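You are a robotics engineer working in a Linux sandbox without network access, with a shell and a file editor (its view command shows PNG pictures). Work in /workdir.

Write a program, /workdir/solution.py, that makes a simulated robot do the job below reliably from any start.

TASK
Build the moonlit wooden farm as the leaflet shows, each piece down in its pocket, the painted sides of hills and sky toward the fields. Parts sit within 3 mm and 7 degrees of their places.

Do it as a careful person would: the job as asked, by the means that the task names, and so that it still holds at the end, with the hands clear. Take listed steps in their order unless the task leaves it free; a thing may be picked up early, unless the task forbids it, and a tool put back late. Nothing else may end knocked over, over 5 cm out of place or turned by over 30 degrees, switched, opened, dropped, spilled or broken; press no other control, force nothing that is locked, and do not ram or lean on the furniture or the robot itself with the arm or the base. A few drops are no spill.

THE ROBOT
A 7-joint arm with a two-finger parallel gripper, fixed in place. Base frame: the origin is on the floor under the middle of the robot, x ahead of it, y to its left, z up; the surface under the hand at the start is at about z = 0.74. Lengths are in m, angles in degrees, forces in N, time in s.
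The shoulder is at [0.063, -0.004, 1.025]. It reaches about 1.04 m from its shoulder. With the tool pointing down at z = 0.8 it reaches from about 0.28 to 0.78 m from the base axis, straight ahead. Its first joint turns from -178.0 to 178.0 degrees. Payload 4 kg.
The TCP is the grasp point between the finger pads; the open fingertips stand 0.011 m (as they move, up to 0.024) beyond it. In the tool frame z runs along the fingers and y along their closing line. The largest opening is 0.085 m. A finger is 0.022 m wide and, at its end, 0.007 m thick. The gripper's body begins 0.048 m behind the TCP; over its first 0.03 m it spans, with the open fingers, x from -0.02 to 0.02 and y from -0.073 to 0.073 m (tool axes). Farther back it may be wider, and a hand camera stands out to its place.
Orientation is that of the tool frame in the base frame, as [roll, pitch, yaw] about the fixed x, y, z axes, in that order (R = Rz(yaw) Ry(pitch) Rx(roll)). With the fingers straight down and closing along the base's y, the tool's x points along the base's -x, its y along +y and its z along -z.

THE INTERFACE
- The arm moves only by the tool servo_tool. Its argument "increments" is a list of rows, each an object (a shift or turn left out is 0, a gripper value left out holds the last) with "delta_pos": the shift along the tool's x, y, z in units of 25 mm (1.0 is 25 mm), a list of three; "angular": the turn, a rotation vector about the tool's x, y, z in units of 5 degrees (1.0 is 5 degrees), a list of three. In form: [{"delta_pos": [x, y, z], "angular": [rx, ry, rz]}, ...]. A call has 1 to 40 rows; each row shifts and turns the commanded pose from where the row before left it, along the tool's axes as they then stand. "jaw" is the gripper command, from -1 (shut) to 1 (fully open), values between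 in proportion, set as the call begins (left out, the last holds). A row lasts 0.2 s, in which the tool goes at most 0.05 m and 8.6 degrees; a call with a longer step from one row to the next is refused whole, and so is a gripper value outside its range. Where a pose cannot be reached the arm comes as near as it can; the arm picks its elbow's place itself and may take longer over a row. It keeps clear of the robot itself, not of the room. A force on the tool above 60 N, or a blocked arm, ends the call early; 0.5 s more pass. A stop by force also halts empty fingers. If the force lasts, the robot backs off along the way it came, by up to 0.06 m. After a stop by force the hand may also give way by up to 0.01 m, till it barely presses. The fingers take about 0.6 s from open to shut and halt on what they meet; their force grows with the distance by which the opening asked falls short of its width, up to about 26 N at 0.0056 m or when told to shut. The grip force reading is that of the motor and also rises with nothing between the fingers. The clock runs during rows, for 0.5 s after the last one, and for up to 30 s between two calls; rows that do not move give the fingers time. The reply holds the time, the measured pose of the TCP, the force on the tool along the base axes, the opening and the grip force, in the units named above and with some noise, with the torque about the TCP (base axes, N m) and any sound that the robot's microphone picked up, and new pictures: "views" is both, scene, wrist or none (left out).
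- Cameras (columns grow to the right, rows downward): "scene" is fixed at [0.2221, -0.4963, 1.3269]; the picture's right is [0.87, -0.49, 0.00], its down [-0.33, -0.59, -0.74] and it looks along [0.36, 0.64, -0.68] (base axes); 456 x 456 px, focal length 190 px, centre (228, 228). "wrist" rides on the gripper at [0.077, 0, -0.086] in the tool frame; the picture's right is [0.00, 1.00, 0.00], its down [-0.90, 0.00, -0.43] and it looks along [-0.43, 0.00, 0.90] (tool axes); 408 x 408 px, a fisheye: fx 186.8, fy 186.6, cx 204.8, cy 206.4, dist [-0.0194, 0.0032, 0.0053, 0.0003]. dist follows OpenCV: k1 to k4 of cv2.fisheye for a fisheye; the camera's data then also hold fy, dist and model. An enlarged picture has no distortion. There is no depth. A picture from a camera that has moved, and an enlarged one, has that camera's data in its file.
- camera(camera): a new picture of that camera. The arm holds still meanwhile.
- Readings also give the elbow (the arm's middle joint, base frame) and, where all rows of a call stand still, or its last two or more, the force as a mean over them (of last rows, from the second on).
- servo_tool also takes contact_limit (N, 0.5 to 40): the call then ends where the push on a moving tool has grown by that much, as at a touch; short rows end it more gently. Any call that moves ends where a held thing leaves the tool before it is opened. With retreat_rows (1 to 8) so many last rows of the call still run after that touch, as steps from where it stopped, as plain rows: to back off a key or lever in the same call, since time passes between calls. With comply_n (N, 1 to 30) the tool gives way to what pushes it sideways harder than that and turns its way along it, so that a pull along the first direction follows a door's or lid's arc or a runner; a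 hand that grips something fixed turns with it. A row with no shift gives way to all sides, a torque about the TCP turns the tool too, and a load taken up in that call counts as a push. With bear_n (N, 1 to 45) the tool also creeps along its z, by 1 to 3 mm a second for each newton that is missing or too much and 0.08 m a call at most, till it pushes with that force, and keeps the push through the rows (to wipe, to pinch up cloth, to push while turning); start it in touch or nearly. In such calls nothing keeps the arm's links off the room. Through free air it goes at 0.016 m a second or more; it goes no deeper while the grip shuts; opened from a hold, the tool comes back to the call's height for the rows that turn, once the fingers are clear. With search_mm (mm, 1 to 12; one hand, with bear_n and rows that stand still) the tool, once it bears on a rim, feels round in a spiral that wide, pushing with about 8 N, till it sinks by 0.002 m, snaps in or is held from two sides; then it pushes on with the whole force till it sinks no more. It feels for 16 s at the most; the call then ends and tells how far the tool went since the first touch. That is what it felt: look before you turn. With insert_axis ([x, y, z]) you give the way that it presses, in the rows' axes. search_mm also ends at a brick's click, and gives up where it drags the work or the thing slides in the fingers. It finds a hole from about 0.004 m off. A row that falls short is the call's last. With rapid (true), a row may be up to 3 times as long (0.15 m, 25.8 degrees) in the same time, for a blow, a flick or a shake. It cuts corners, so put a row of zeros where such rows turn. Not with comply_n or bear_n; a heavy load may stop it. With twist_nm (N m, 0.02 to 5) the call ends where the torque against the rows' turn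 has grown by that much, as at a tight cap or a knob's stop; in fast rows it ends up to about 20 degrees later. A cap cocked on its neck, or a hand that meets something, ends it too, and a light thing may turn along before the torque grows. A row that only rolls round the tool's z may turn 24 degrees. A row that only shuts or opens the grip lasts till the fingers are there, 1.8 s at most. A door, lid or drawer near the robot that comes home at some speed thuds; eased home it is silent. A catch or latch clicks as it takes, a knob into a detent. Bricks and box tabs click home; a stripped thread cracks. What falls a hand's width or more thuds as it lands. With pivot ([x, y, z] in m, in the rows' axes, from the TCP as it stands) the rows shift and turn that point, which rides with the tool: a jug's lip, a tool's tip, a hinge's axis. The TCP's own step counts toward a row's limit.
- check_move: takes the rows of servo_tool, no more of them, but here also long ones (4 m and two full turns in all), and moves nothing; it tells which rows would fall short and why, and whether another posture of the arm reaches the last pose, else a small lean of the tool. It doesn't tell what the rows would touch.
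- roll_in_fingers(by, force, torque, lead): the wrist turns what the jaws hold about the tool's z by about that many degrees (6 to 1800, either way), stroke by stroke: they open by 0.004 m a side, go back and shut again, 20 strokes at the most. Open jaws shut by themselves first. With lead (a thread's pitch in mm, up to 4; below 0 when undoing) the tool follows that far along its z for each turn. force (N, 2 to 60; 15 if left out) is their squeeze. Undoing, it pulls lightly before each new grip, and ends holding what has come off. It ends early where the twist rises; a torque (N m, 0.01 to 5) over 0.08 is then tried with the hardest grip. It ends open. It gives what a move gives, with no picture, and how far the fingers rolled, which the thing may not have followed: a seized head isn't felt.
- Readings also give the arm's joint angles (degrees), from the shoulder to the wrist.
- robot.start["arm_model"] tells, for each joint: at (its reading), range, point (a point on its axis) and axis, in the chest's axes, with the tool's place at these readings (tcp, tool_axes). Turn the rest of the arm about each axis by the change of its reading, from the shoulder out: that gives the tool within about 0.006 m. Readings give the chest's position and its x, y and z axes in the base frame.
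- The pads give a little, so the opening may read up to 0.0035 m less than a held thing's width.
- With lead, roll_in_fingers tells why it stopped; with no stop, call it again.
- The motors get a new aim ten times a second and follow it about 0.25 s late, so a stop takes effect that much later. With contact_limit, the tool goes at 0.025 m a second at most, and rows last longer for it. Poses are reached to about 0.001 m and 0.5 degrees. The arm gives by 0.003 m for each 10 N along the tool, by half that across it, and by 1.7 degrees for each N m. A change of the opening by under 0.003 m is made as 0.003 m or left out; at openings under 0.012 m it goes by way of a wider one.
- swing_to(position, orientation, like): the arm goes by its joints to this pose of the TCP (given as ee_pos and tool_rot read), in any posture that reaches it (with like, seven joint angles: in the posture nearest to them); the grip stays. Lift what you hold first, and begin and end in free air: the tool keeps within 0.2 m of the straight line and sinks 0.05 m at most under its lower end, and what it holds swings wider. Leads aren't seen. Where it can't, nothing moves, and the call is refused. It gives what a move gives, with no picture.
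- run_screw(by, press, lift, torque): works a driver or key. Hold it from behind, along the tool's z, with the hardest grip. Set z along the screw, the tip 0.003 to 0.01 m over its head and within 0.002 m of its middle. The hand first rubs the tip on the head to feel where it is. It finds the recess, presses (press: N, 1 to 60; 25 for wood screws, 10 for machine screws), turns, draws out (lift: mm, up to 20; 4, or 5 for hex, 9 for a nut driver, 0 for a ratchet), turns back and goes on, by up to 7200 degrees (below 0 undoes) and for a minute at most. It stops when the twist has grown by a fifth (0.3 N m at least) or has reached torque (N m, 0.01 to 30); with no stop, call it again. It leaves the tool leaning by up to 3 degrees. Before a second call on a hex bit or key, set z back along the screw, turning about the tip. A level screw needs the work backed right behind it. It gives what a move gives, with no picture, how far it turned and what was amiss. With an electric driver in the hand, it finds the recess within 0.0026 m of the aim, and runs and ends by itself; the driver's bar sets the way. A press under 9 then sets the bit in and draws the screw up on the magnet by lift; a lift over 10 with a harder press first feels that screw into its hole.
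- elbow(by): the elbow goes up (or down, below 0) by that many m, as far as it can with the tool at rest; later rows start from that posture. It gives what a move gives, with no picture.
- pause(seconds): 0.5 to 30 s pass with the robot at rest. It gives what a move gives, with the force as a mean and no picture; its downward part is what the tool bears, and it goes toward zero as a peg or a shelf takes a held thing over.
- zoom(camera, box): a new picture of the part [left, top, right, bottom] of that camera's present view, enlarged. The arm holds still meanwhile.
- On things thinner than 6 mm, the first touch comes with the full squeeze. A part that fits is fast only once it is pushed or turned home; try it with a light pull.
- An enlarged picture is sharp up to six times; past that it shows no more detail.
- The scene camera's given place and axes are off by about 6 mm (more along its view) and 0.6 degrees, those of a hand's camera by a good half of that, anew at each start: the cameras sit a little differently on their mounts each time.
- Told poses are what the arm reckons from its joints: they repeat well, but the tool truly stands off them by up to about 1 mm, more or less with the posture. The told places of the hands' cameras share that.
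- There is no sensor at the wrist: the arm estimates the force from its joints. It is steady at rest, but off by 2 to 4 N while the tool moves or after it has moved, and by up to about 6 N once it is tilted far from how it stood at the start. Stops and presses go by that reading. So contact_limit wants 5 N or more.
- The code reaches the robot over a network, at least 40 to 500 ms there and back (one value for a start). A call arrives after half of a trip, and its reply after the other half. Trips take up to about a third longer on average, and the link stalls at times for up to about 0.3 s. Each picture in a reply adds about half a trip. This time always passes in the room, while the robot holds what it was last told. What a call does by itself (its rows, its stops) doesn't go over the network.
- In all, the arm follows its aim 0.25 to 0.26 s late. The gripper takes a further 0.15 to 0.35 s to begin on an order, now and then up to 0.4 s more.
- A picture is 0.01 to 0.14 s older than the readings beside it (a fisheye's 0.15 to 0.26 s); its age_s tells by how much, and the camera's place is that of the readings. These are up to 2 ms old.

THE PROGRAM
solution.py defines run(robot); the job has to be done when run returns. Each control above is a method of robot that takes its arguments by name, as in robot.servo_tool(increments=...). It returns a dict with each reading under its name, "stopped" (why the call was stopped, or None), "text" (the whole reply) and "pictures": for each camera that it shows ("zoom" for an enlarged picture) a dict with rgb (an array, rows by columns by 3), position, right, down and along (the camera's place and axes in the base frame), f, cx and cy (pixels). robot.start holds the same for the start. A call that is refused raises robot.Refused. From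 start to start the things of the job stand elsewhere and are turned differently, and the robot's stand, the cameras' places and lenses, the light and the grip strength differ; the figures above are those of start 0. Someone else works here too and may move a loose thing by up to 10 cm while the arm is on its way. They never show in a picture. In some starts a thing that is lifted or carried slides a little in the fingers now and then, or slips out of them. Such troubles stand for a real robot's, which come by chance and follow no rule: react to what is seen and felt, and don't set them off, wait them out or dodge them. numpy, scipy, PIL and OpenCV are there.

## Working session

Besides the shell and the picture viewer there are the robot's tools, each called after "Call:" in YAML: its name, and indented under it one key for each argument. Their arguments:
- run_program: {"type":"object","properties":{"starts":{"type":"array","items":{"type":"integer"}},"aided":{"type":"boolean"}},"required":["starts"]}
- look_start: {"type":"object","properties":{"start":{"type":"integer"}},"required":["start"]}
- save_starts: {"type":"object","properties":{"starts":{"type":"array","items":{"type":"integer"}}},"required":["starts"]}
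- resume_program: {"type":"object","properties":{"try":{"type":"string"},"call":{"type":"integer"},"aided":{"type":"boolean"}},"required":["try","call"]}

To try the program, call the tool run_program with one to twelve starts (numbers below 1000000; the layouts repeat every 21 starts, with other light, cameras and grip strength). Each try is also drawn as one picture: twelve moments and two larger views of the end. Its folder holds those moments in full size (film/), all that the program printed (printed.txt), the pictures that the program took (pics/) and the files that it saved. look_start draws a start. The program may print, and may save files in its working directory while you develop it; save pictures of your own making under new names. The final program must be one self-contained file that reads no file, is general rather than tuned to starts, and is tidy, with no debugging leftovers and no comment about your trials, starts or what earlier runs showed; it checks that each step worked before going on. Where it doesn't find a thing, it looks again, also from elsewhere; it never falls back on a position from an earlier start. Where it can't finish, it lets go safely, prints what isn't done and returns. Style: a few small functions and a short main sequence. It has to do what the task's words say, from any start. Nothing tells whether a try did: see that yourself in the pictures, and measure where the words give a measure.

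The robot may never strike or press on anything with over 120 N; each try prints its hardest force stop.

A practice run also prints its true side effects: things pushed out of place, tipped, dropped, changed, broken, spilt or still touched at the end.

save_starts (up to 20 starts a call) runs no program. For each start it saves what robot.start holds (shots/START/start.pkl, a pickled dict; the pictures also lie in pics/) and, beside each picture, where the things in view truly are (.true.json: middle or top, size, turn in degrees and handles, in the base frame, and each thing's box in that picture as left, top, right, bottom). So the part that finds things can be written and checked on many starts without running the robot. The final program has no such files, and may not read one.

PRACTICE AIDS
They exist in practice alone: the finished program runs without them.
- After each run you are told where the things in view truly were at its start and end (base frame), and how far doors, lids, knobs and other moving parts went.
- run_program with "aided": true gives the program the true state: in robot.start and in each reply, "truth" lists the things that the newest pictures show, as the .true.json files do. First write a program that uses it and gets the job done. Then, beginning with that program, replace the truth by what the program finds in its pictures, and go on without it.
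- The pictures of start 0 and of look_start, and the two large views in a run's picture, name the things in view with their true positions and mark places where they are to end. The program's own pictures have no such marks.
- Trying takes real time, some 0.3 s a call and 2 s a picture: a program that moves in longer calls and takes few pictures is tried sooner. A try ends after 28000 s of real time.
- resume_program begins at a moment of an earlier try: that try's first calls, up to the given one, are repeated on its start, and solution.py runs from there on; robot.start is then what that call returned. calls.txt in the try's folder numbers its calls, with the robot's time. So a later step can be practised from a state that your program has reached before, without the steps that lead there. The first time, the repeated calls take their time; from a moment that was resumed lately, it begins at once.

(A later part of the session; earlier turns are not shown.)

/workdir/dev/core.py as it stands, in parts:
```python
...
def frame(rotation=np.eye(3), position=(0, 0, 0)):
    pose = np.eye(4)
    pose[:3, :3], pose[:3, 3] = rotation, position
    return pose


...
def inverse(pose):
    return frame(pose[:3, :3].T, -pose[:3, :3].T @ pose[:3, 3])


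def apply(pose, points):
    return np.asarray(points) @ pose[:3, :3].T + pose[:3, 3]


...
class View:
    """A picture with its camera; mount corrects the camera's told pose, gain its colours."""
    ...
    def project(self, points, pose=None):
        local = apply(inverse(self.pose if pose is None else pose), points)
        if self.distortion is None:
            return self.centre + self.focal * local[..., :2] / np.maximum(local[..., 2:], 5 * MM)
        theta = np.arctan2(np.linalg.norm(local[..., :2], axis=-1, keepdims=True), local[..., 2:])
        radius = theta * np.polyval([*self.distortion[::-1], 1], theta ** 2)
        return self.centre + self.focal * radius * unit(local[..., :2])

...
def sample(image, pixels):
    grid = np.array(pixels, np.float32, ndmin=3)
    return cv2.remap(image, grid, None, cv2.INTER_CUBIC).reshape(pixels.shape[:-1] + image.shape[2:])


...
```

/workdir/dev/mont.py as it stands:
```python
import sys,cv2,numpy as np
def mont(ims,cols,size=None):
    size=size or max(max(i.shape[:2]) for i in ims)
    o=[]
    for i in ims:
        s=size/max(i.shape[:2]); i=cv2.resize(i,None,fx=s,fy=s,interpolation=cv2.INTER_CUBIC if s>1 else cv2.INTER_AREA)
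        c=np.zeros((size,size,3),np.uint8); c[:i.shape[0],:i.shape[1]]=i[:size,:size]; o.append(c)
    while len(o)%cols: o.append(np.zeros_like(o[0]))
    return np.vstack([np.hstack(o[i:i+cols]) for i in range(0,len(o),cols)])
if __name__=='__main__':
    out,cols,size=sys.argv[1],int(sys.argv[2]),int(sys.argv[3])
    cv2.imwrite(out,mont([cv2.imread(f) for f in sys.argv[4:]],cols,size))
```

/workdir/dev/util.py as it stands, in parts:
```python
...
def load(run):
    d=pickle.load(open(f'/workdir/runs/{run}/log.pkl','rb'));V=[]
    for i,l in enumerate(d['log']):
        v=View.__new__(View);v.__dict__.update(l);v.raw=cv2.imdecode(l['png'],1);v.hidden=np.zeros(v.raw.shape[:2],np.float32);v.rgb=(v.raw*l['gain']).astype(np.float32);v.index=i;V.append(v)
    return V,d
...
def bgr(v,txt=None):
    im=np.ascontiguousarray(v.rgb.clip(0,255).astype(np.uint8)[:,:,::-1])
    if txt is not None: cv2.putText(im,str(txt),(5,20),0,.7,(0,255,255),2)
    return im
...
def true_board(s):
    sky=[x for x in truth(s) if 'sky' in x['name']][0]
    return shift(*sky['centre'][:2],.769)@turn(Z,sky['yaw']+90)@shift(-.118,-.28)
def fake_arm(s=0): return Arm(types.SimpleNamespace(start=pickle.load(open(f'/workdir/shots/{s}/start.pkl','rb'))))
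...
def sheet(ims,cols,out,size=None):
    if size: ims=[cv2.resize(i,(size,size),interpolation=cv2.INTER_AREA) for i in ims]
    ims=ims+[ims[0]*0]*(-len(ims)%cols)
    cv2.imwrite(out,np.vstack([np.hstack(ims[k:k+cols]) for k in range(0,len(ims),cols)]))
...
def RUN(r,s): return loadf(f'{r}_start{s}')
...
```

View /tmp/a.png

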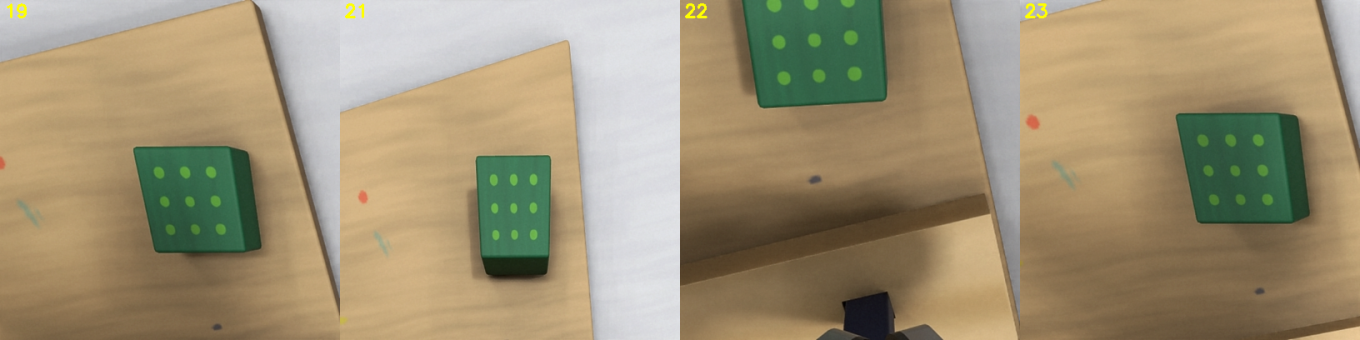

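```bash
cd /workdir; f(){ awk '{$1=$1};1' | cut -c1-$1; }; grep -B3 "blocked" runs/019_start14/out.txt | head -4 | f 210; echo; grep -A7 "STEP barn roof" runs/019_start18/out.txt | grep -v "board\|STEP" | head -12 | f 105; echo;  grep -A16 "STEP farmhouse roof" runs/019_start10/out.txt | grep "inspect\|down\|base" | head -7 | f 100; grep -B2 "met something" runs/019_start12/out.txt | f 100
```

```text
459 v70 STEP silo
470 v73 inspect 0.88 0.86 [ -82.2 -417.8 -17.8] tilt 90 moved 5.79
470 v73 plan ASIDE 139.87 [-16.3 0. 41.8] pitch 50.00 tilt 0.00
483 v73 STOP stopped in row 14: the arm was blocked (forearm on something outside); the commanded pose is now the measured one [-0.3, 0.1, 0.6] []

528 v95 inspect 0.88 0.79 [ -28.3 -414.6 -19.3] tilt 11 moved 1.09
528 v95 plan 43.73 [ 0. -0. 25.9] pitch 0.00 twist -4 64
546 v96 grip 0.65 0.16 gap 32.40 32.00 [ 0.7 -0.3 0.2 0. 0. -0.2]
553 v97 inhand 0.67 0.65 0.60 foot [ 0.1 -0. 0.2] rot [ 0.2 0. -0.1] gap 32.40
553 v99 base 0.94 [-0.2 -0.3 0. 0. 0. -0.4]
561 v99 down n 2 [-0.2 -0.1 -8.2] [ 0.6 1.1 -3.8] [-0.1, 0.8, 1.1] j3 -12.50 MISS
--
690 v133 inspect 0.94 0.95 [ -86.5 -314.6 -19.5] tilt 0 moved 3.98
690 v133 plan 43.95 [ 0. -0. 25.9] pitch 0.00 twist 121 64
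700 v134 grip 0.93 0.07 gap 32.10 32.00 [-0.4 0.7 0.2 0.1 0. 0.2]
706 v135 inhand 0.91 0.86 0.78 foot [-0.1 -0. -0.1] rot [-0. 0.1 0.1] gap 32.10
706 v137 base 0.94 [ 0. 0.1 0. -0.1 0. -0. ]

600 v90 inspect 0.70 0.70 [ 4.5 -399.9 -19.9] tilt 0 moved 0.51
622 v94 base 0.92 [ 0.4 -0.5 0. 0.1 0. 0.1]
632 v94 down n 2 [-0. -0. -8.] [ 0.1 -0.1 -4. ] [0.4, 3.1, -0.3] j3 14.30 MISS
635 v97 base 0.93 [-0. 0.2 -0. -0. -0. -0.1]
649 v97 down n 5 [-0.3 0.1 -8.5] [ 0.2 -0.1 -4.5] [0.2, 2.4, 0.5] j3 14.50 MISS
653 v100 base 0.93 [-0. 0. 0. 0. -0. -0.1]
661 v100 down n 0 [-0.1 -0.2 -7.6] [ 0.4 -0.4 -4.7] [0.8, 1.2, 0.7] j3 13.70 MISS
964 v159 inspect 0.91 0.91 [ -14.7 -389.1 -19.7] tilt 0 moved 0.99
964 v159 plan 25.42 [ 0. 0. 39.4] pitch 0.00 twist 50 46
976 v160 FAILED the fingers met something beside the pumpkin
```

```bash
cd /workdir/dev && OMP_NUM_THREADS=1 python3 - <<'EOF'
from util import *
a=fake_arm(14);B=true_board(14);q=np.radians([-98.2,72.8,9.4,34.3,-30.0,106.9,-31.6])
chain=np.eye(4);H=[]
for h,ax,c in zip(a.hinges,a.axes,q-a.rest):
    H.append(apply(chain,h));R=cv2.Rodrigues(ax*c)[0];chain=chain@frame(R,h-R@h)
H.append((chain@a.tool)[:3,3]);print((apply(inverse(B),H)*1000).round()[[1,3,5,7]])
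ims=[]
for s in (14,0,6):
    st=pickle.load(open(f'/workdir/shots/{s}/start.pkl','rb'));v=View(st['pictures']['scene']);im=bgr(v,s)
    if s==14:
        for u in v.project(np.array(H)): cv2.circle(im,tuple(u.clip(-999,999).round().astype(int)),4,(0,0,255),-1)
    ims.append(im)
V,d=RUN('019',14);ims=ims[:1]+[bgr(V[0],0),bgr(V[11],11),bgr(V[18],18)]
sheet(ims,4,'/tmp/a.png',400)
EOF
```

```text
[[-488.  -57.  256.]
 [-247. -379.  379.]
 [ -85. -633.  288.]
 [ -82. -437.   48.]]
```

View /tmp/a.png

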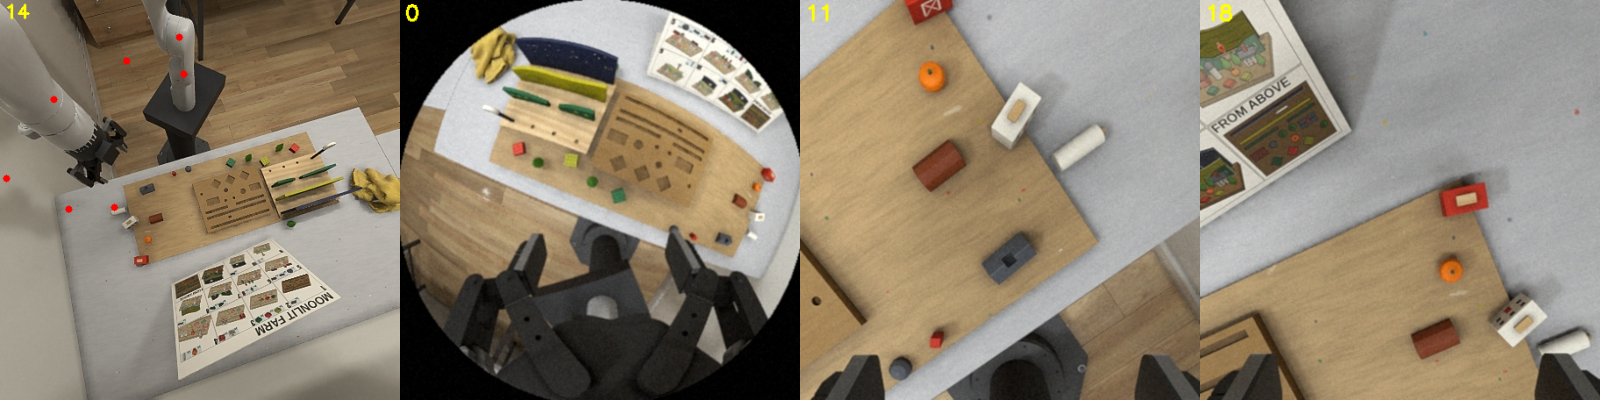

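```bash
cd /workdir/dev && OMP_NUM_THREADS=1 python3 - <<'EOF'
from util import *
ims=[]
for s in range(21):
    st=pickle.load(open(f'/workdir/shots/{s}/start.pkl','rb'));v=View(st['pictures']['scene']);B=true_board(s)
    g=np.stack(np.meshgrid(np.arange(.55,-.3,-.0045),np.arange(.9,-.9,-.0045),[-.029],indexing='ij'),-1)[:,:,0]
    im=np.ascontiguousarray(sample(v.rgb,v.project(apply(B,g))).clip(0,255).astype(np.uint8)[:,:,::-1]);cv2.putText(im,str(s),(5,20),0,.7,(0,0,255),2)
    for y in (.6,-.6): cv2.line(im,(int((.9-y)/.0045),150),(int((.9-y)/.0045),190),(255,0,0),1)
    ims.append(im)
sheet(ims,4,'/tmp/a.png')
EOF
```

```text
(no output)
```

View /tmp/a.png

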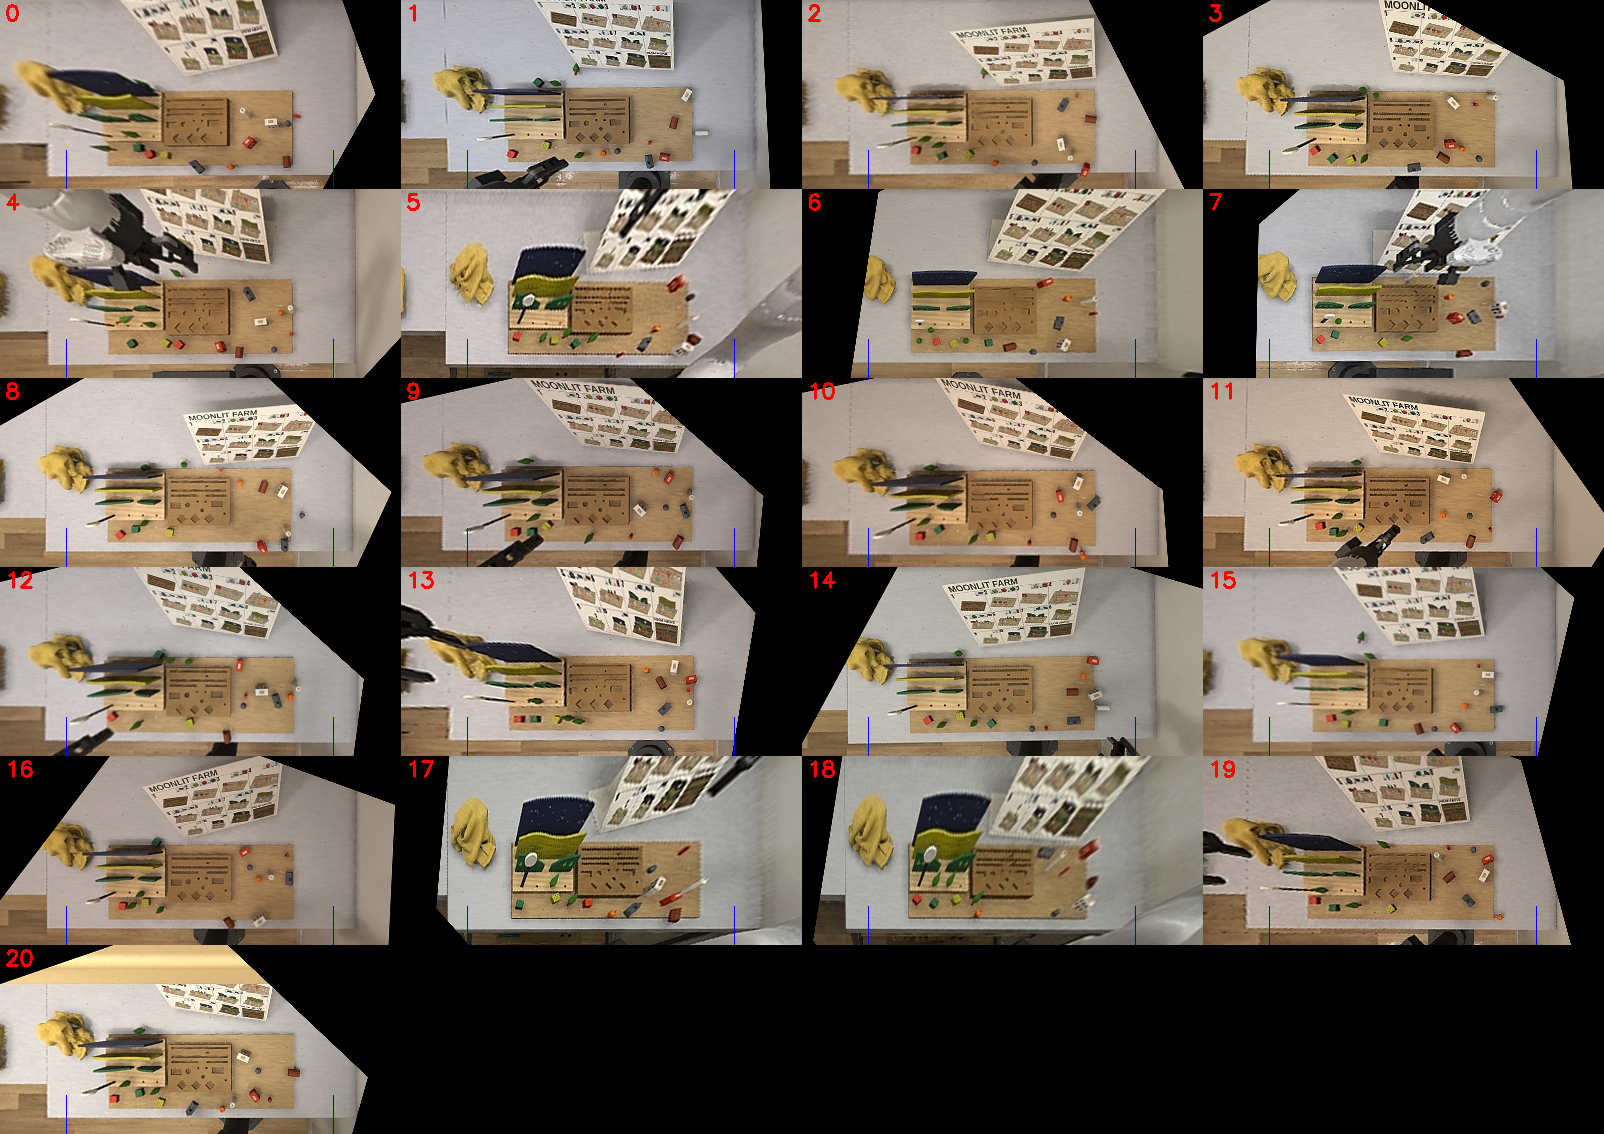

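```bash
cd /workdir; wc -l src/*.py; ls runs | tail -25
```

```text
  108 src/10_geometry.py
  118 src/20_kit.py
   73 src/30_view.py
  118 src/40_board.py
  151 src/45_pieces.py
  108 src/47_scene.py
  210 src/50_arm.py
   61 src/60_plan.py
   64 src/70_setup.py
  393 src/80_job.py
 1404 total
016_start4
017_start1
017_start13
017_start3
017_start4
018_start0
018_start1
018_start13
018_start2
018_start4
018_start5
018_start7
018_start8
019_start10
019_start11
019_start12
019_start14
019_start15
019_start16
019_start17
019_start18
019_start19
019_start20
019_start6
019_start9
```

```bash
cd /workdir; cat src/80_job.py
```

```text
# ---------------------------------------------------------------- building

# Where a piece is tried, in turn, around the place at which its pocket is seen.
PECKS = np.vstack([np.zeros((2, 3)), ring(0.9, 0, 4), ring(1.7, 0, 5)]) * MM

# How a piece may sit in the fingers: as gripped, slid along them, turned in them; and in its pocket: home, or not.
IN_POCKET = [((0.4, 0.4, 0.4, 0.3, 0.3, 1), (3, 1.5, 1), 0), ((2, 2, 3, 8, 8, 3), (14, 8, 5, 3, 1.5, 1), 0)]
IN_HAND = [((0.3, 0.5, 0.3, 0.3, 0.3, 0.2), (3, 1.5, 1), 0),
           ((0.1, 0.5, 5, 0.3, 0.3, 0.2), (10, 6, 3, 1.5, 1), 0.045),
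           ((4, 0.5, 4, 0.5, 6, 0.3), (12, 8, 5, 3, 1.5, 1), 0.14)]


class Builder:
    def __init__(self, robot):
        self.arm = Arm(robot)
        self.eye = Eye(self.arm)
        self.scene = explore(self.arm, self.eye)
        self.held = self.grasp = self.origin = None
        self.sky_aside = False
        self.standpoints = itertools.cycle([shift(0.03, 0.08), shift(-0.06, -0.08), shift()])
        keep("board", "", self.scene.board, [])  # DEV

    # moving about

    def headroom(self, relief, tool, gap):
        """How far the hand and what it holds are above the things around, at this pose."""
        points = hand_points(round(gap, 3))
        if self.held:
            points = np.vstack([points, apply(inverse(self.grasp), self.held.shape.cloud)])
        points = apply(tool, points)
        return (points[:, 2] - relief.at(points, 4)).min()

    def above(self, tool, gap=None):
        """The lowest pose straight above, at which the hand is clear of everything."""
        room = self.headroom(self.scene.relief(self.held), tool, gap or self.arm.gap)
        return shift(z=max(0, 0.015 - room)) @ tool

    def go(self, target, gap=None, rest=3):
        """Goes to the target in an arch that is no higher than what is in the way demands."""
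        arm, relief = self.arm, self.scene.relief(self.held)
        start, end = (frame(pose[:3, :3], (*pose[:2, 3], 0)) for pose in (arm.aim, target))
        way = [start] + arm.way(start, end, 10 * MM, ease=1)
        heights = maximum_filter1d([0.012 - self.headroom(relief, pose, max(gap or 0, arm.gap)) for pose in way], 5)
        heights[[0, -1]] = np.maximum(heights[[0, -1]], (arm.aim[2, 3], target[2, 3]))
        corners = [shift(z=heights[index]) @ way[index] for index in arch(heights)]
        if heights[0] > arm.aim[2, 3] + 2 * MM:
            arm.travel(corners[0], pace=25 * MM)
        arm.travel(*corners[1:], *[target] * int(heights[-1] > target[2, 3]), rest=rest, gap=gap)

    def turn_hand(self, twist):
        """Makes a large twist of the empty hand in the free air over the fields."""
        arm = self.arm
        if arm.needs_swing(twist):
            self.go(arm.pose_at(np.r_[apply(self.scene.board, (-0.05, 0, 0.21)), 0, 0, 0, arm.twist(arm.aim)]), rest=0)
            arm.twist_to(twist)

    # looking

    def look_around(self):
        """Surveys the table again, from elsewhere, for the pieces that aren't where they were."""
        scene = self.scene
        self.turn_hand(0)
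        self.go(self.eye.vantage(apply(scene.board, (-0.1, 0, 0)), 0.4 * Z), 0.085, rest=0)
        views = survey(self.arm, self.eye, scene.board @ next(self.standpoints))
        scene.search_lost(views)
        scene.search_moved(views)

    def close_ups(self, piece):
        ends = (-0.09, 0.09) if piece.shape.long else [0]
        radius = min(piece.shape.radius + 0.025, 0.085)
        return [self.eye.zoom(apply(piece.pose, piece.shape.middle + end * Y), radius) for end in ends]

    def viewpoints(self, piece, twist):
        """Poses within reach from which nothing hides the piece."""
        arm, others, peak = self.arm, self.scene.relief(piece), np.r_[piece.middle[:2], piece.top]
        outward = apply(turn(Z, arm.bearing(peak)), -Y)
        for aside in ((0, 0.08), (0, -0.08), (-0.08, 0), (0.06, 0), (0, 0)):
            for lean, height in ((0, 0.16), (20, 0.16), (-15, 0.16), (35, 0.16), (-15, 0.23)):
                tool = arm.pose_at(np.r_[peak + height * Z, lean * outward, twist])
                tool = self.above(shift(*(tool[:2, :2] @ aside)) @ tool @ shift(*-self.eye.place[:3, 3]), 0.07)
                sight = np.linspace(peak, (tool @ self.eye.place)[:3, 3], 60)
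                if (sight[:, 2] > others.at(sight, 2)).all() and arm.posture(tool) is not None:
                    yield tool
                    break
        yield self.eye.vantage(peak, 0.35 * Z, twist)

    def look_at(self, piece, twist, sides):
        """Close-ups of a piece from so many sides."""
        self.turn_hand(twist)
        views = []
        for tool in itertools.islice(self.viewpoints(piece, twist), sides):
            self.go(tool, 0.07)
            views += self.close_ups(piece)
        return views

    def inspect(self, piece, twist):
        """Finds a piece anew in close-ups, and returns them."""
        before, views = piece.pose, self.look_at(piece, twist, 3 if piece.shape.small else 2)
        score, piece.pose = fit_resting(piece.shape, piece.pose, views, self.scene.ground, 0.01)
        keep("inspect", piece.name, piece.pose, views)  # DEV
        if piece.shape.small or score < 0.6:
            self.scene.search(views, piece, 0.85, before)
        if piece.pose is None:
            raise Failed(f"the {piece.name} is not where it was")
        note("  inspect", score, piece.score, vec(inverse(self.scene.board) @ piece.pose)[:3], "tilt", round(angle(Z, piece.pose[:3, 2])), "moved", np.linalg.norm(apply(before, piece.shape.middle) - piece.middle) * 1000)  # DEV
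        return views

    def check_grasp(self):
        """Measures how the piece sits in the fingers."""
        piece, tool, ground = self.held, self.arm.pose, self.scene.ground
        piece.pose = tool @ inverse(self.grasp)
        views = self.close_ups(piece)
        finds = fit_cases(piece.shape, piece.pose, views, ground, IN_HAND, tool @ shift(z=0.018))
        before = piece.pose  # DEV
        _, piece.pose = likeliest(finds[:1] + [find for find in finds if find[1][2, 3] < piece.pose[2, 3] + 1.5 * MM])
        note("  inhand", *[f[0] for f in finds], ["", "SLID", "FREE"][[f[1] is piece.pose for f in finds].index(True)], "foot", tool[:3, :3].T @ (piece.pose - before)[:3, 3] * 1000, "rot", vec(inverse(tool) @ piece.pose @ inverse(before) @ tool)[3:], "gap", self.arm.gap * 1000); keep("held0", piece.name, before, views); keep("held", piece.name, piece.pose, views)  # DEV
        self.grasp = inverse(piece.pose) @ tool

    def fit_pockets(self, plank, empty, point, radius=0.07):
        """The pose of the board or the rack by the rims of the empty pockets around a point, or None."""
        view = self.eye.zoom(point, radius)
        view.hidden += cv2.dilate(view.silhouette([solid for piece in self.scene.pieces for solid in piece.solids()]), np.ones((5, 5)))
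        pose, _, share = fit_board([view], plank, self.eye.mount, (4, 2, 1, 1), (1, 1, 0.1, 0.01, 0.01, 0.1), FIXED, empty)
        note("  board", share, vec(inverse(plank) @ pose)[[0, 1, 2, 5]].round(2).tolist()); keep("plank", "", pose, [view])  # DEV
        return pose if share > 0.6 else None

    def check_board(self, point):
        """Measures where the board is, and looks for it from higher up if it has been moved."""
        scene, empty = self.scene, self.scene.empty_pockets()
        board = self.fit_pockets(scene.board, empty, point)
        if board is None:
            back = self.arm.aim
            self.go(self.eye.vantage(scene.board[:3, 3], 0.36 * Z, self.arm.twist(back)))
            self.held.pose = self.arm.pose @ inverse(self.grasp)
            for guess in (scene.board, match_board(self.eye.zoom(scene.board[:3, 3], 0.25), empty)):
                board = self.fit_pockets(guess, empty, guess[:3, 3], 0.15) if board is None else board
        if board is None:
            raise Failed("the board is not in sight")
        scene.move_board(board)

    def check_place(self, place, twin):
        """Holds the piece beside its place and measures both; returns the pose in which it will sit."""
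        scene, arm, shape = self.scene, self.arm, self.held.shape
        seat = scene.seat(place)
        home = seat @ twin @ self.grasp
        ahead = unit(home[:3, 0] * (1, 1, 0))
        asides = np.outer((0.025, -0.025, -0.015), seat[:3, 0]) if shape.folds == 1 else np.outer((-0.045, -0.02, 0), ahead)
        tools = [self.above(shift(*aside + (shape.sink + 0.012) * Z) @ home) for aside in asides]
        self.go(min(tools, key=lambda tool: (arm.posture(tool) is None, tool[2, 3] > home[2, 3] + 0.11)))
        self.check_grasp()
        point = seat[:3, 3] + min(shape.size[1] / 2, 0.08) * ahead
        if place == "rack":
            rack = self.fit_pockets(scene.rack, ["sky"], point)
            scene.rack = scene.rack if rack is None else rack
        else:
            self.check_board(point)
        if place in STACKED:
            base = scene.seated[STACKED[place][0]]
            views = self.close_ups(base)
            views[0].hidden += views[0].silhouette(self.held.solids())
            before = base.pose  # DEV
            base.pose = fit_piece(base.shape, base.pose, views, scene.ground, (0.5, 0.5, 0.05, 0.3, 0.3, 1), (3, 2, 1, 1))
            note("  base", likeness(base.shape, base.pose, views, scene.ground), vec(inverse(before) @ base.pose)); keep("base", base.name, base.pose, views)  # DEV
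        return scene.seat(place) @ twin

    def check_seat(self, piece, seat, views=()):
        """Looks from several sides whether a piece sits home."""
        piece.pose = seat
        for sides in (1 if views else 2, 3):
            views = [*views, *self.look_at(piece, self.arm.twist(self.arm.aim), sides)]
            finds = fit_cases(piece.shape, seat, views, self.scene.relief(piece), IN_POCKET, seat)
            score, pose = likeliest(finds)
            note("  seat", finds[0][0], finds[1][0], (apply(inverse(seat) @ finds[1][1], piece.shape.middle) - piece.shape.middle) * 1000, vec(inverse(seat) @ finds[1][1])[3:]); keep("seat", piece.name, pose, views)  # DEV
            off = (apply(inverse(seat) @ pose, piece.shape.middle) - piece.shape.middle) / MM
            if score > 0.3 and (np.abs(off) < (4, 4.5, 2.4)).all() and angle(pose[:3, 2], seat[:3, 2]) < 6:
                return
        piece.pose = pose
        raise Failed(f"the {piece.name} does not sit home")

    # handling

    def pick(self, piece, plan, views):
        """Takes a last look at the piece from just above it, and grips it."""
        arm, gap, ground = self.arm, plan.width + PICK_ROOM, self.scene.ground
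        self.turn_hand(arm.twist(piece.pose @ plan.grasp))
        rise = piece.top - apply(piece.pose @ plan.grasp, hand_points(gap))[:, 2].min()
        self.go(self.above(shift(z=rise + 0.025) @ piece.pose @ plan.grasp, gap), gap)
        last = self.close_ups(piece)
        before = piece.pose  # DEV
        piece.pose = fit_piece(piece.shape, piece.pose, views + last, ground, (5, 5, 0.3, 0.01, 0.01, 3), (3, 1.5, 1))
        score = likeness(piece.shape, piece.pose, last, ground)
        keep("hover", piece.name, piece.pose, last)  # DEV
        if score < 0.25:
            raise Failed(f"the {piece.name} has moved")
        tool = piece.pose @ plan.grasp
        upward = unit(Z - tool[2, 1] * tool[:3, 1]) * (rise + 0.006)
        arm.travel(shift(*upward) @ tool, pace=10 * MM)
        if apart(arm.pose, arm.aim)[0] > 1.2 * MM:
            arm.travel(shift(*(arm.aim - arm.pose)[:3, 3]) @ arm.aim)
        arm.press(-upward, 10)
        if (arm.pose - tool)[:3, 3] @ unit(upward) > 3 * MM or apart(arm.pose, tool)[0] > 5 * MM:
            raise Failed(f"the fingers met something beside the {piece.name}")
        arm.grip(0)
        note("  grip", score, apart(before, piece.pose)[0] * 1000, "gap", arm.gap * 1000, plan.width * 1000, vec(inverse(tool) @ arm.pose))  # DEV
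        if abs(arm.gap - plan.width) > 4 * MM:
            arm.grip(max(gap, arm.gap + RELEASE_ROOM))
            raise Failed(f"the fingers missed the {piece.name}")
        off = inverse(tool) @ arm.pose
        self.held, self.origin = piece, piece.pose
        self.grasp = plan.grasp @ shift(off[0, 3], 0, off[2, 3]) @ turn(Y, np.degrees(off[0, 2]))
        arm.travel(shift(z=0.02) @ arm.aim, pace=6 * MM)

    def lead_with_corner(self, seat, depth):
        """Sets a corner of a long panel into the slot, slides it to the slot's end and levels the panel about it."""
        arm, outward = self.arm, np.sign(self.grasp[1, 0]) * Y
        corner, axis = outward * self.held.shape.size[1] / 2, np.cross(Z, outward)
        tilted = seat @ shift(*(depth + 0.003) * Z - 0.004 * outward) @ about(corner, turn(axis, 2.5))
        arm.settle(tilted @ self.grasp, apply(inverse(self.grasp), corner))
        arm.press(-(depth + 0.001) * Z, 10)
        arm.press(0.0065 * seat[:3, :3] @ outward, 7)
        arm.move(arm.aim @ inverse(self.grasp) @ about(corner, turn(axis, -2.5)) @ self.grasp, pace=1.5 * MM, contact_limit=10)

    def lower(self, seat, depth, tries):
        """Lowers the held piece over this depth into a pose; tells whether it got far enough down to be let go."""
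        arm, home = self.arm, seat @ self.grasp
        self.go(self.above(shift(z=depth + 0.008) @ home), rest=0)
        if self.held.shape.long and depth > 4 * MM:
            self.lead_with_corner(seat, depth)
        else:
            arm.settle(shift(z=depth + 0.003) @ home, inverse(self.grasp)[:3, 3])
        first = home[:3, :3].T @ (arm.pose @ inverse(self.grasp) - seat)[:3, 3] * 1000  # DEV
        arm.press((home[2, 3] - 0.003 - arm.aim[2, 3]) * Z, 10)
        enough = max(2.7 * MM, depth - 3 * MM if tries else 0)
        note("  down", "n", arm.attempts, first, home[:3, :3].T @ (arm.pose @ inverse(self.grasp) - seat)[:3, 3] * 1000, arm.state["wrist_force"], "j3", arm.state["joint angles"][2], "MISS" * int(arm.pose[2, 3] - home[2, 3] > enough))  # DEV
        if arm.gap < 4 * MM:
            raise Failed(f"the {self.held.name} has slipped out")
        return arm.pose[2, 3] - home[2, 3] < enough

    def release(self):
        """Opens the fingers as wide as there is room for, and draws them up clear of the piece."""
        arm, piece, relief = self.arm, self.held, self.scene.relief(self.held)
        piece.pose, self.held = arm.pose @ inverse(self.grasp), None
        gaps = np.clip(arm.gap + np.array([RELEASE_ROOM, 0.011, 0.024]), 0.0135, 0.085)
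        arm.grip(max(gap for gap in gaps if gap == gaps[0] or self.headroom(relief, arm.pose, gap) > -MM))
        arm.travel(shift(z=max(0.02, piece.top + 0.054 - arm.pose[2, 3])) @ arm.aim, pace=10 * MM, rest=3)

    def insert(self, place, twin):
        """Puts the held piece into its place; where it lands on the rim, it is lifted and tried anew."""
        piece = self.held
        for tries, peck in enumerate(PECKS):
            seat = self.check_place(place, twin)
            if self.lower(shift(*peck) @ seat, RACK_DEPTH if place == "rack" else piece.shape.sink, tries):
                self.release()
                return self.check_seat(piece, seat, self.close_ups(piece))
        raise Failed(f"the {piece.name} does not go in")

    def put_down(self, target):
        depth = max(0, self.scene.ground.at(target[:3, 3]) - apply(target, self.held.shape.points)[:, 2].min())
        for tries, peck in enumerate(PECKS[:1 if depth < 4 * MM else None]):
            self.go(self.above(target @ self.grasp))
            self.check_grasp()
            if self.lower(shift(*peck) @ target, depth, tries):
                break
        self.release()

    # choosing what to do

    def free_spots(self, piece):
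        """Level places on the mat with the most room around them."""
        relief = self.scene.relief(piece)
        room = cv2.distanceTransform(np.uint8(np.abs(relief.heights - TABLE_Z - MAT_TOP) < MM), cv2.DIST_L2, 5)
        for _ in range(2):
            cell = np.array(np.unravel_index(room.argmax(), room.shape))
            cv2.circle(room, cell[::-1].tolist(), 50, 0, -1)
            yield shift(*(cell - Relief.CELLS // 2) * Relief.CELL, TABLE_Z + MAT_TOP)

    def plan_aside(self, piece):
        """A move to a free spot: upright if possible, else lying so that it can be stood up next."""
        shape, relief, spots = piece.shape, self.scene.relief(piece), list(self.free_spots(piece))

        def targets(rest):
            rest = rest @ shift(*-shape.middle)
            rest = shift(z=-apply(rest, shape.points)[:, 2].min()) @ rest
            return [spot @ turn(Z, yaw) @ rest for spot in spots for yaw in range(0, 360, 30)]

        def move(pose, targets):
            twins = shape.twins if shape.folds else shape.twins[:1]
            return plan_move(self.arm, relief, shape, pose, [target @ twin for target in targets for twin in twins], 55)

        def stand_up(pose):
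            plans = (move(pose, targets(turn(Y, tilt))) for tilt in shape.self_righting)
            return next((plan for plan in plans if plan and plan.cost < 260), None)

        detours = (move(piece.pose, [target]) for rest in shape.rests[1:] for target in targets(rest) if stand_up(target))
        return stand_up(piece.pose) or next(filter(None, detours), None) or move(piece.pose, targets(shape.rests[0]))

    def plan_into(self, piece, place):
        if piece is self.scene.sky and piece.pose[:3, 0] @ self.scene.board[:3, 0] < 0:
            piece.pose = piece.pose @ turn(Z, 180)
        targets = [self.scene.seat(place) @ twin for twin in piece.shape.twins]
        return plan_move(self.arm, self.scene.relief(piece), piece.shape, piece.pose, targets, 20)

    def behind_sky(self, piece):
        x, y, _ = apply(inverse(self.scene.seat("rack")), piece.middle)
        return piece.shape.small and -0.05 < x < 0.13 and abs(y) < 0.2

    def bring(self, piece, place, twist=0.0):
        """Moves a piece into a place, or else does something that makes this possible; tells whether it is there."""
        views = self.inspect(piece, twist)
        plan = self.plan_into(piece, place)
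        if plan:
            note("  plan", plan.cost, vec(plan.grasp)[:3], "pitch", angle(-Z, plan.grasp[:3, 2]), "twist", round(self.arm.twist(piece.pose @ plan.grasp)), round(self.arm.twist(plan.target @ plan.grasp)))  # DEV
            self.pick(piece, plan, views)
            self.insert(place, inverse(self.scene.seat(place)) @ plan.target)
            return True
        plan = self.plan_aside(piece)
        if plan:
            note("  plan ASIDE", plan.cost, vec(plan.grasp)[:3], "pitch", angle(-Z, plan.grasp[:3, 2]), "tilt", angle(Z, plan.target[:3, 2]))  # DEV
            self.pick(piece, plan, views)
            self.put_down(plan.target)
        elif self.behind_sky(piece) and not self.sky_aside:
            note("  SKY ASIDE")  # DEV
            self.sky_aside = self.bring(self.scene.sky, "olive hill")
        else:
            raise Failed(f"the {piece.name} can't be reached")
        return False

    def advance(self, place):
        """One try at filling a place."""
        scene, pieces = self.scene, [piece for piece in self.scene.loose() if piece.name == kind(place)]
        if any(piece.pose is None for piece in pieces + [scene.sky]):
            self.look_around()
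        plans = {piece: self.plan_into(piece, place) for piece in pieces if piece.pose is not None}
        if not plans:
            raise Failed(f"the {kind(place)} is not in sight")
        piece = min(plans, key=lambda piece: (not scene.on_board(piece), plans[piece].cost if plans[piece] else 1000 - piece.pose[2, 2]))
        if self.sky_aside and not self.behind_sky(piece):
            note("  SKY BACK")  # DEV
            self.sky_aside = not self.bring(scene.sky, "rack")
        elif self.bring(piece, place, self.arm.twist(piece.pose @ plans[piece].grasp) if plans[piece] else 0):
            scene.seated[place] = piece

    def recover(self):
        """Gets the hand empty after a step that failed: sets a small piece down on the mat, any other where it was."""
        piece, arm = self.held, self.arm
        if piece and arm.gap > 4 * MM:
            targets = [self.origin]
            if piece.shape.small and (arm.pose @ inverse(self.grasp))[2, 2] > 0.99:
                targets += [frame((arm.pose @ inverse(self.grasp))[:3, :3], spot[:3, 3]) for spot in self.free_spots(piece)]
            with contextlib.suppress(Failed):
                self.put_down(max(targets[::-1], key=lambda target: arm.posture(target @ self.grasp) is not None))
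        if self.held:
            arm.grip(arm.gap + 0.015)
            piece.pose, self.held = None, None

    def fill(self, place):
        """Tries to fill a place until it is filled, or the same thing keeps going wrong."""
        troubles = Counter()
        for _ in range(12):
            if place in self.scene.seated or place in STACKED and STACKED[place][0] not in self.scene.seated:
                return
            if len(LOG) > 480: return  # DEV
            note("STEP", place)  # DEV
            try:
                self.advance(place)
            except Failed as trouble:
                note("  FAILED", trouble)  # DEV
                self.recover()
                troubles[str(trouble)] += 1
                if troubles[str(trouble)] > 3:
                    return

    def review(self, place):
        """Looks whether a piece still sits home, and counts its place as empty if not."""
        scene = self.scene
        try:
            if place in scene.seated:
                self.check_seat(scene.seated[place], scene.seated[place].pose)
        except Failed:
            note("  FAILED review", place)  # DEV
            del scene.seated[place]


def run(robot):
    builder = Builder(robot)
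    for place in STEPS:
        builder.fill(place)
    for place in TOP_HEAVY:
        builder.review(place)
        builder.fill(place)
    builder.go(builder.eye.vantage(apply(builder.scene.board, (-0.1, 0, 0)), 0.35 * Z, builder.arm.twist(builder.arm.aim)), rest=2)
    builder.eye.zoom(builder.scene.board[:3, 3], 0.15)  # DEV
    print("not done:", [place for place in STEPS if place not in builder.scene.seated])
```

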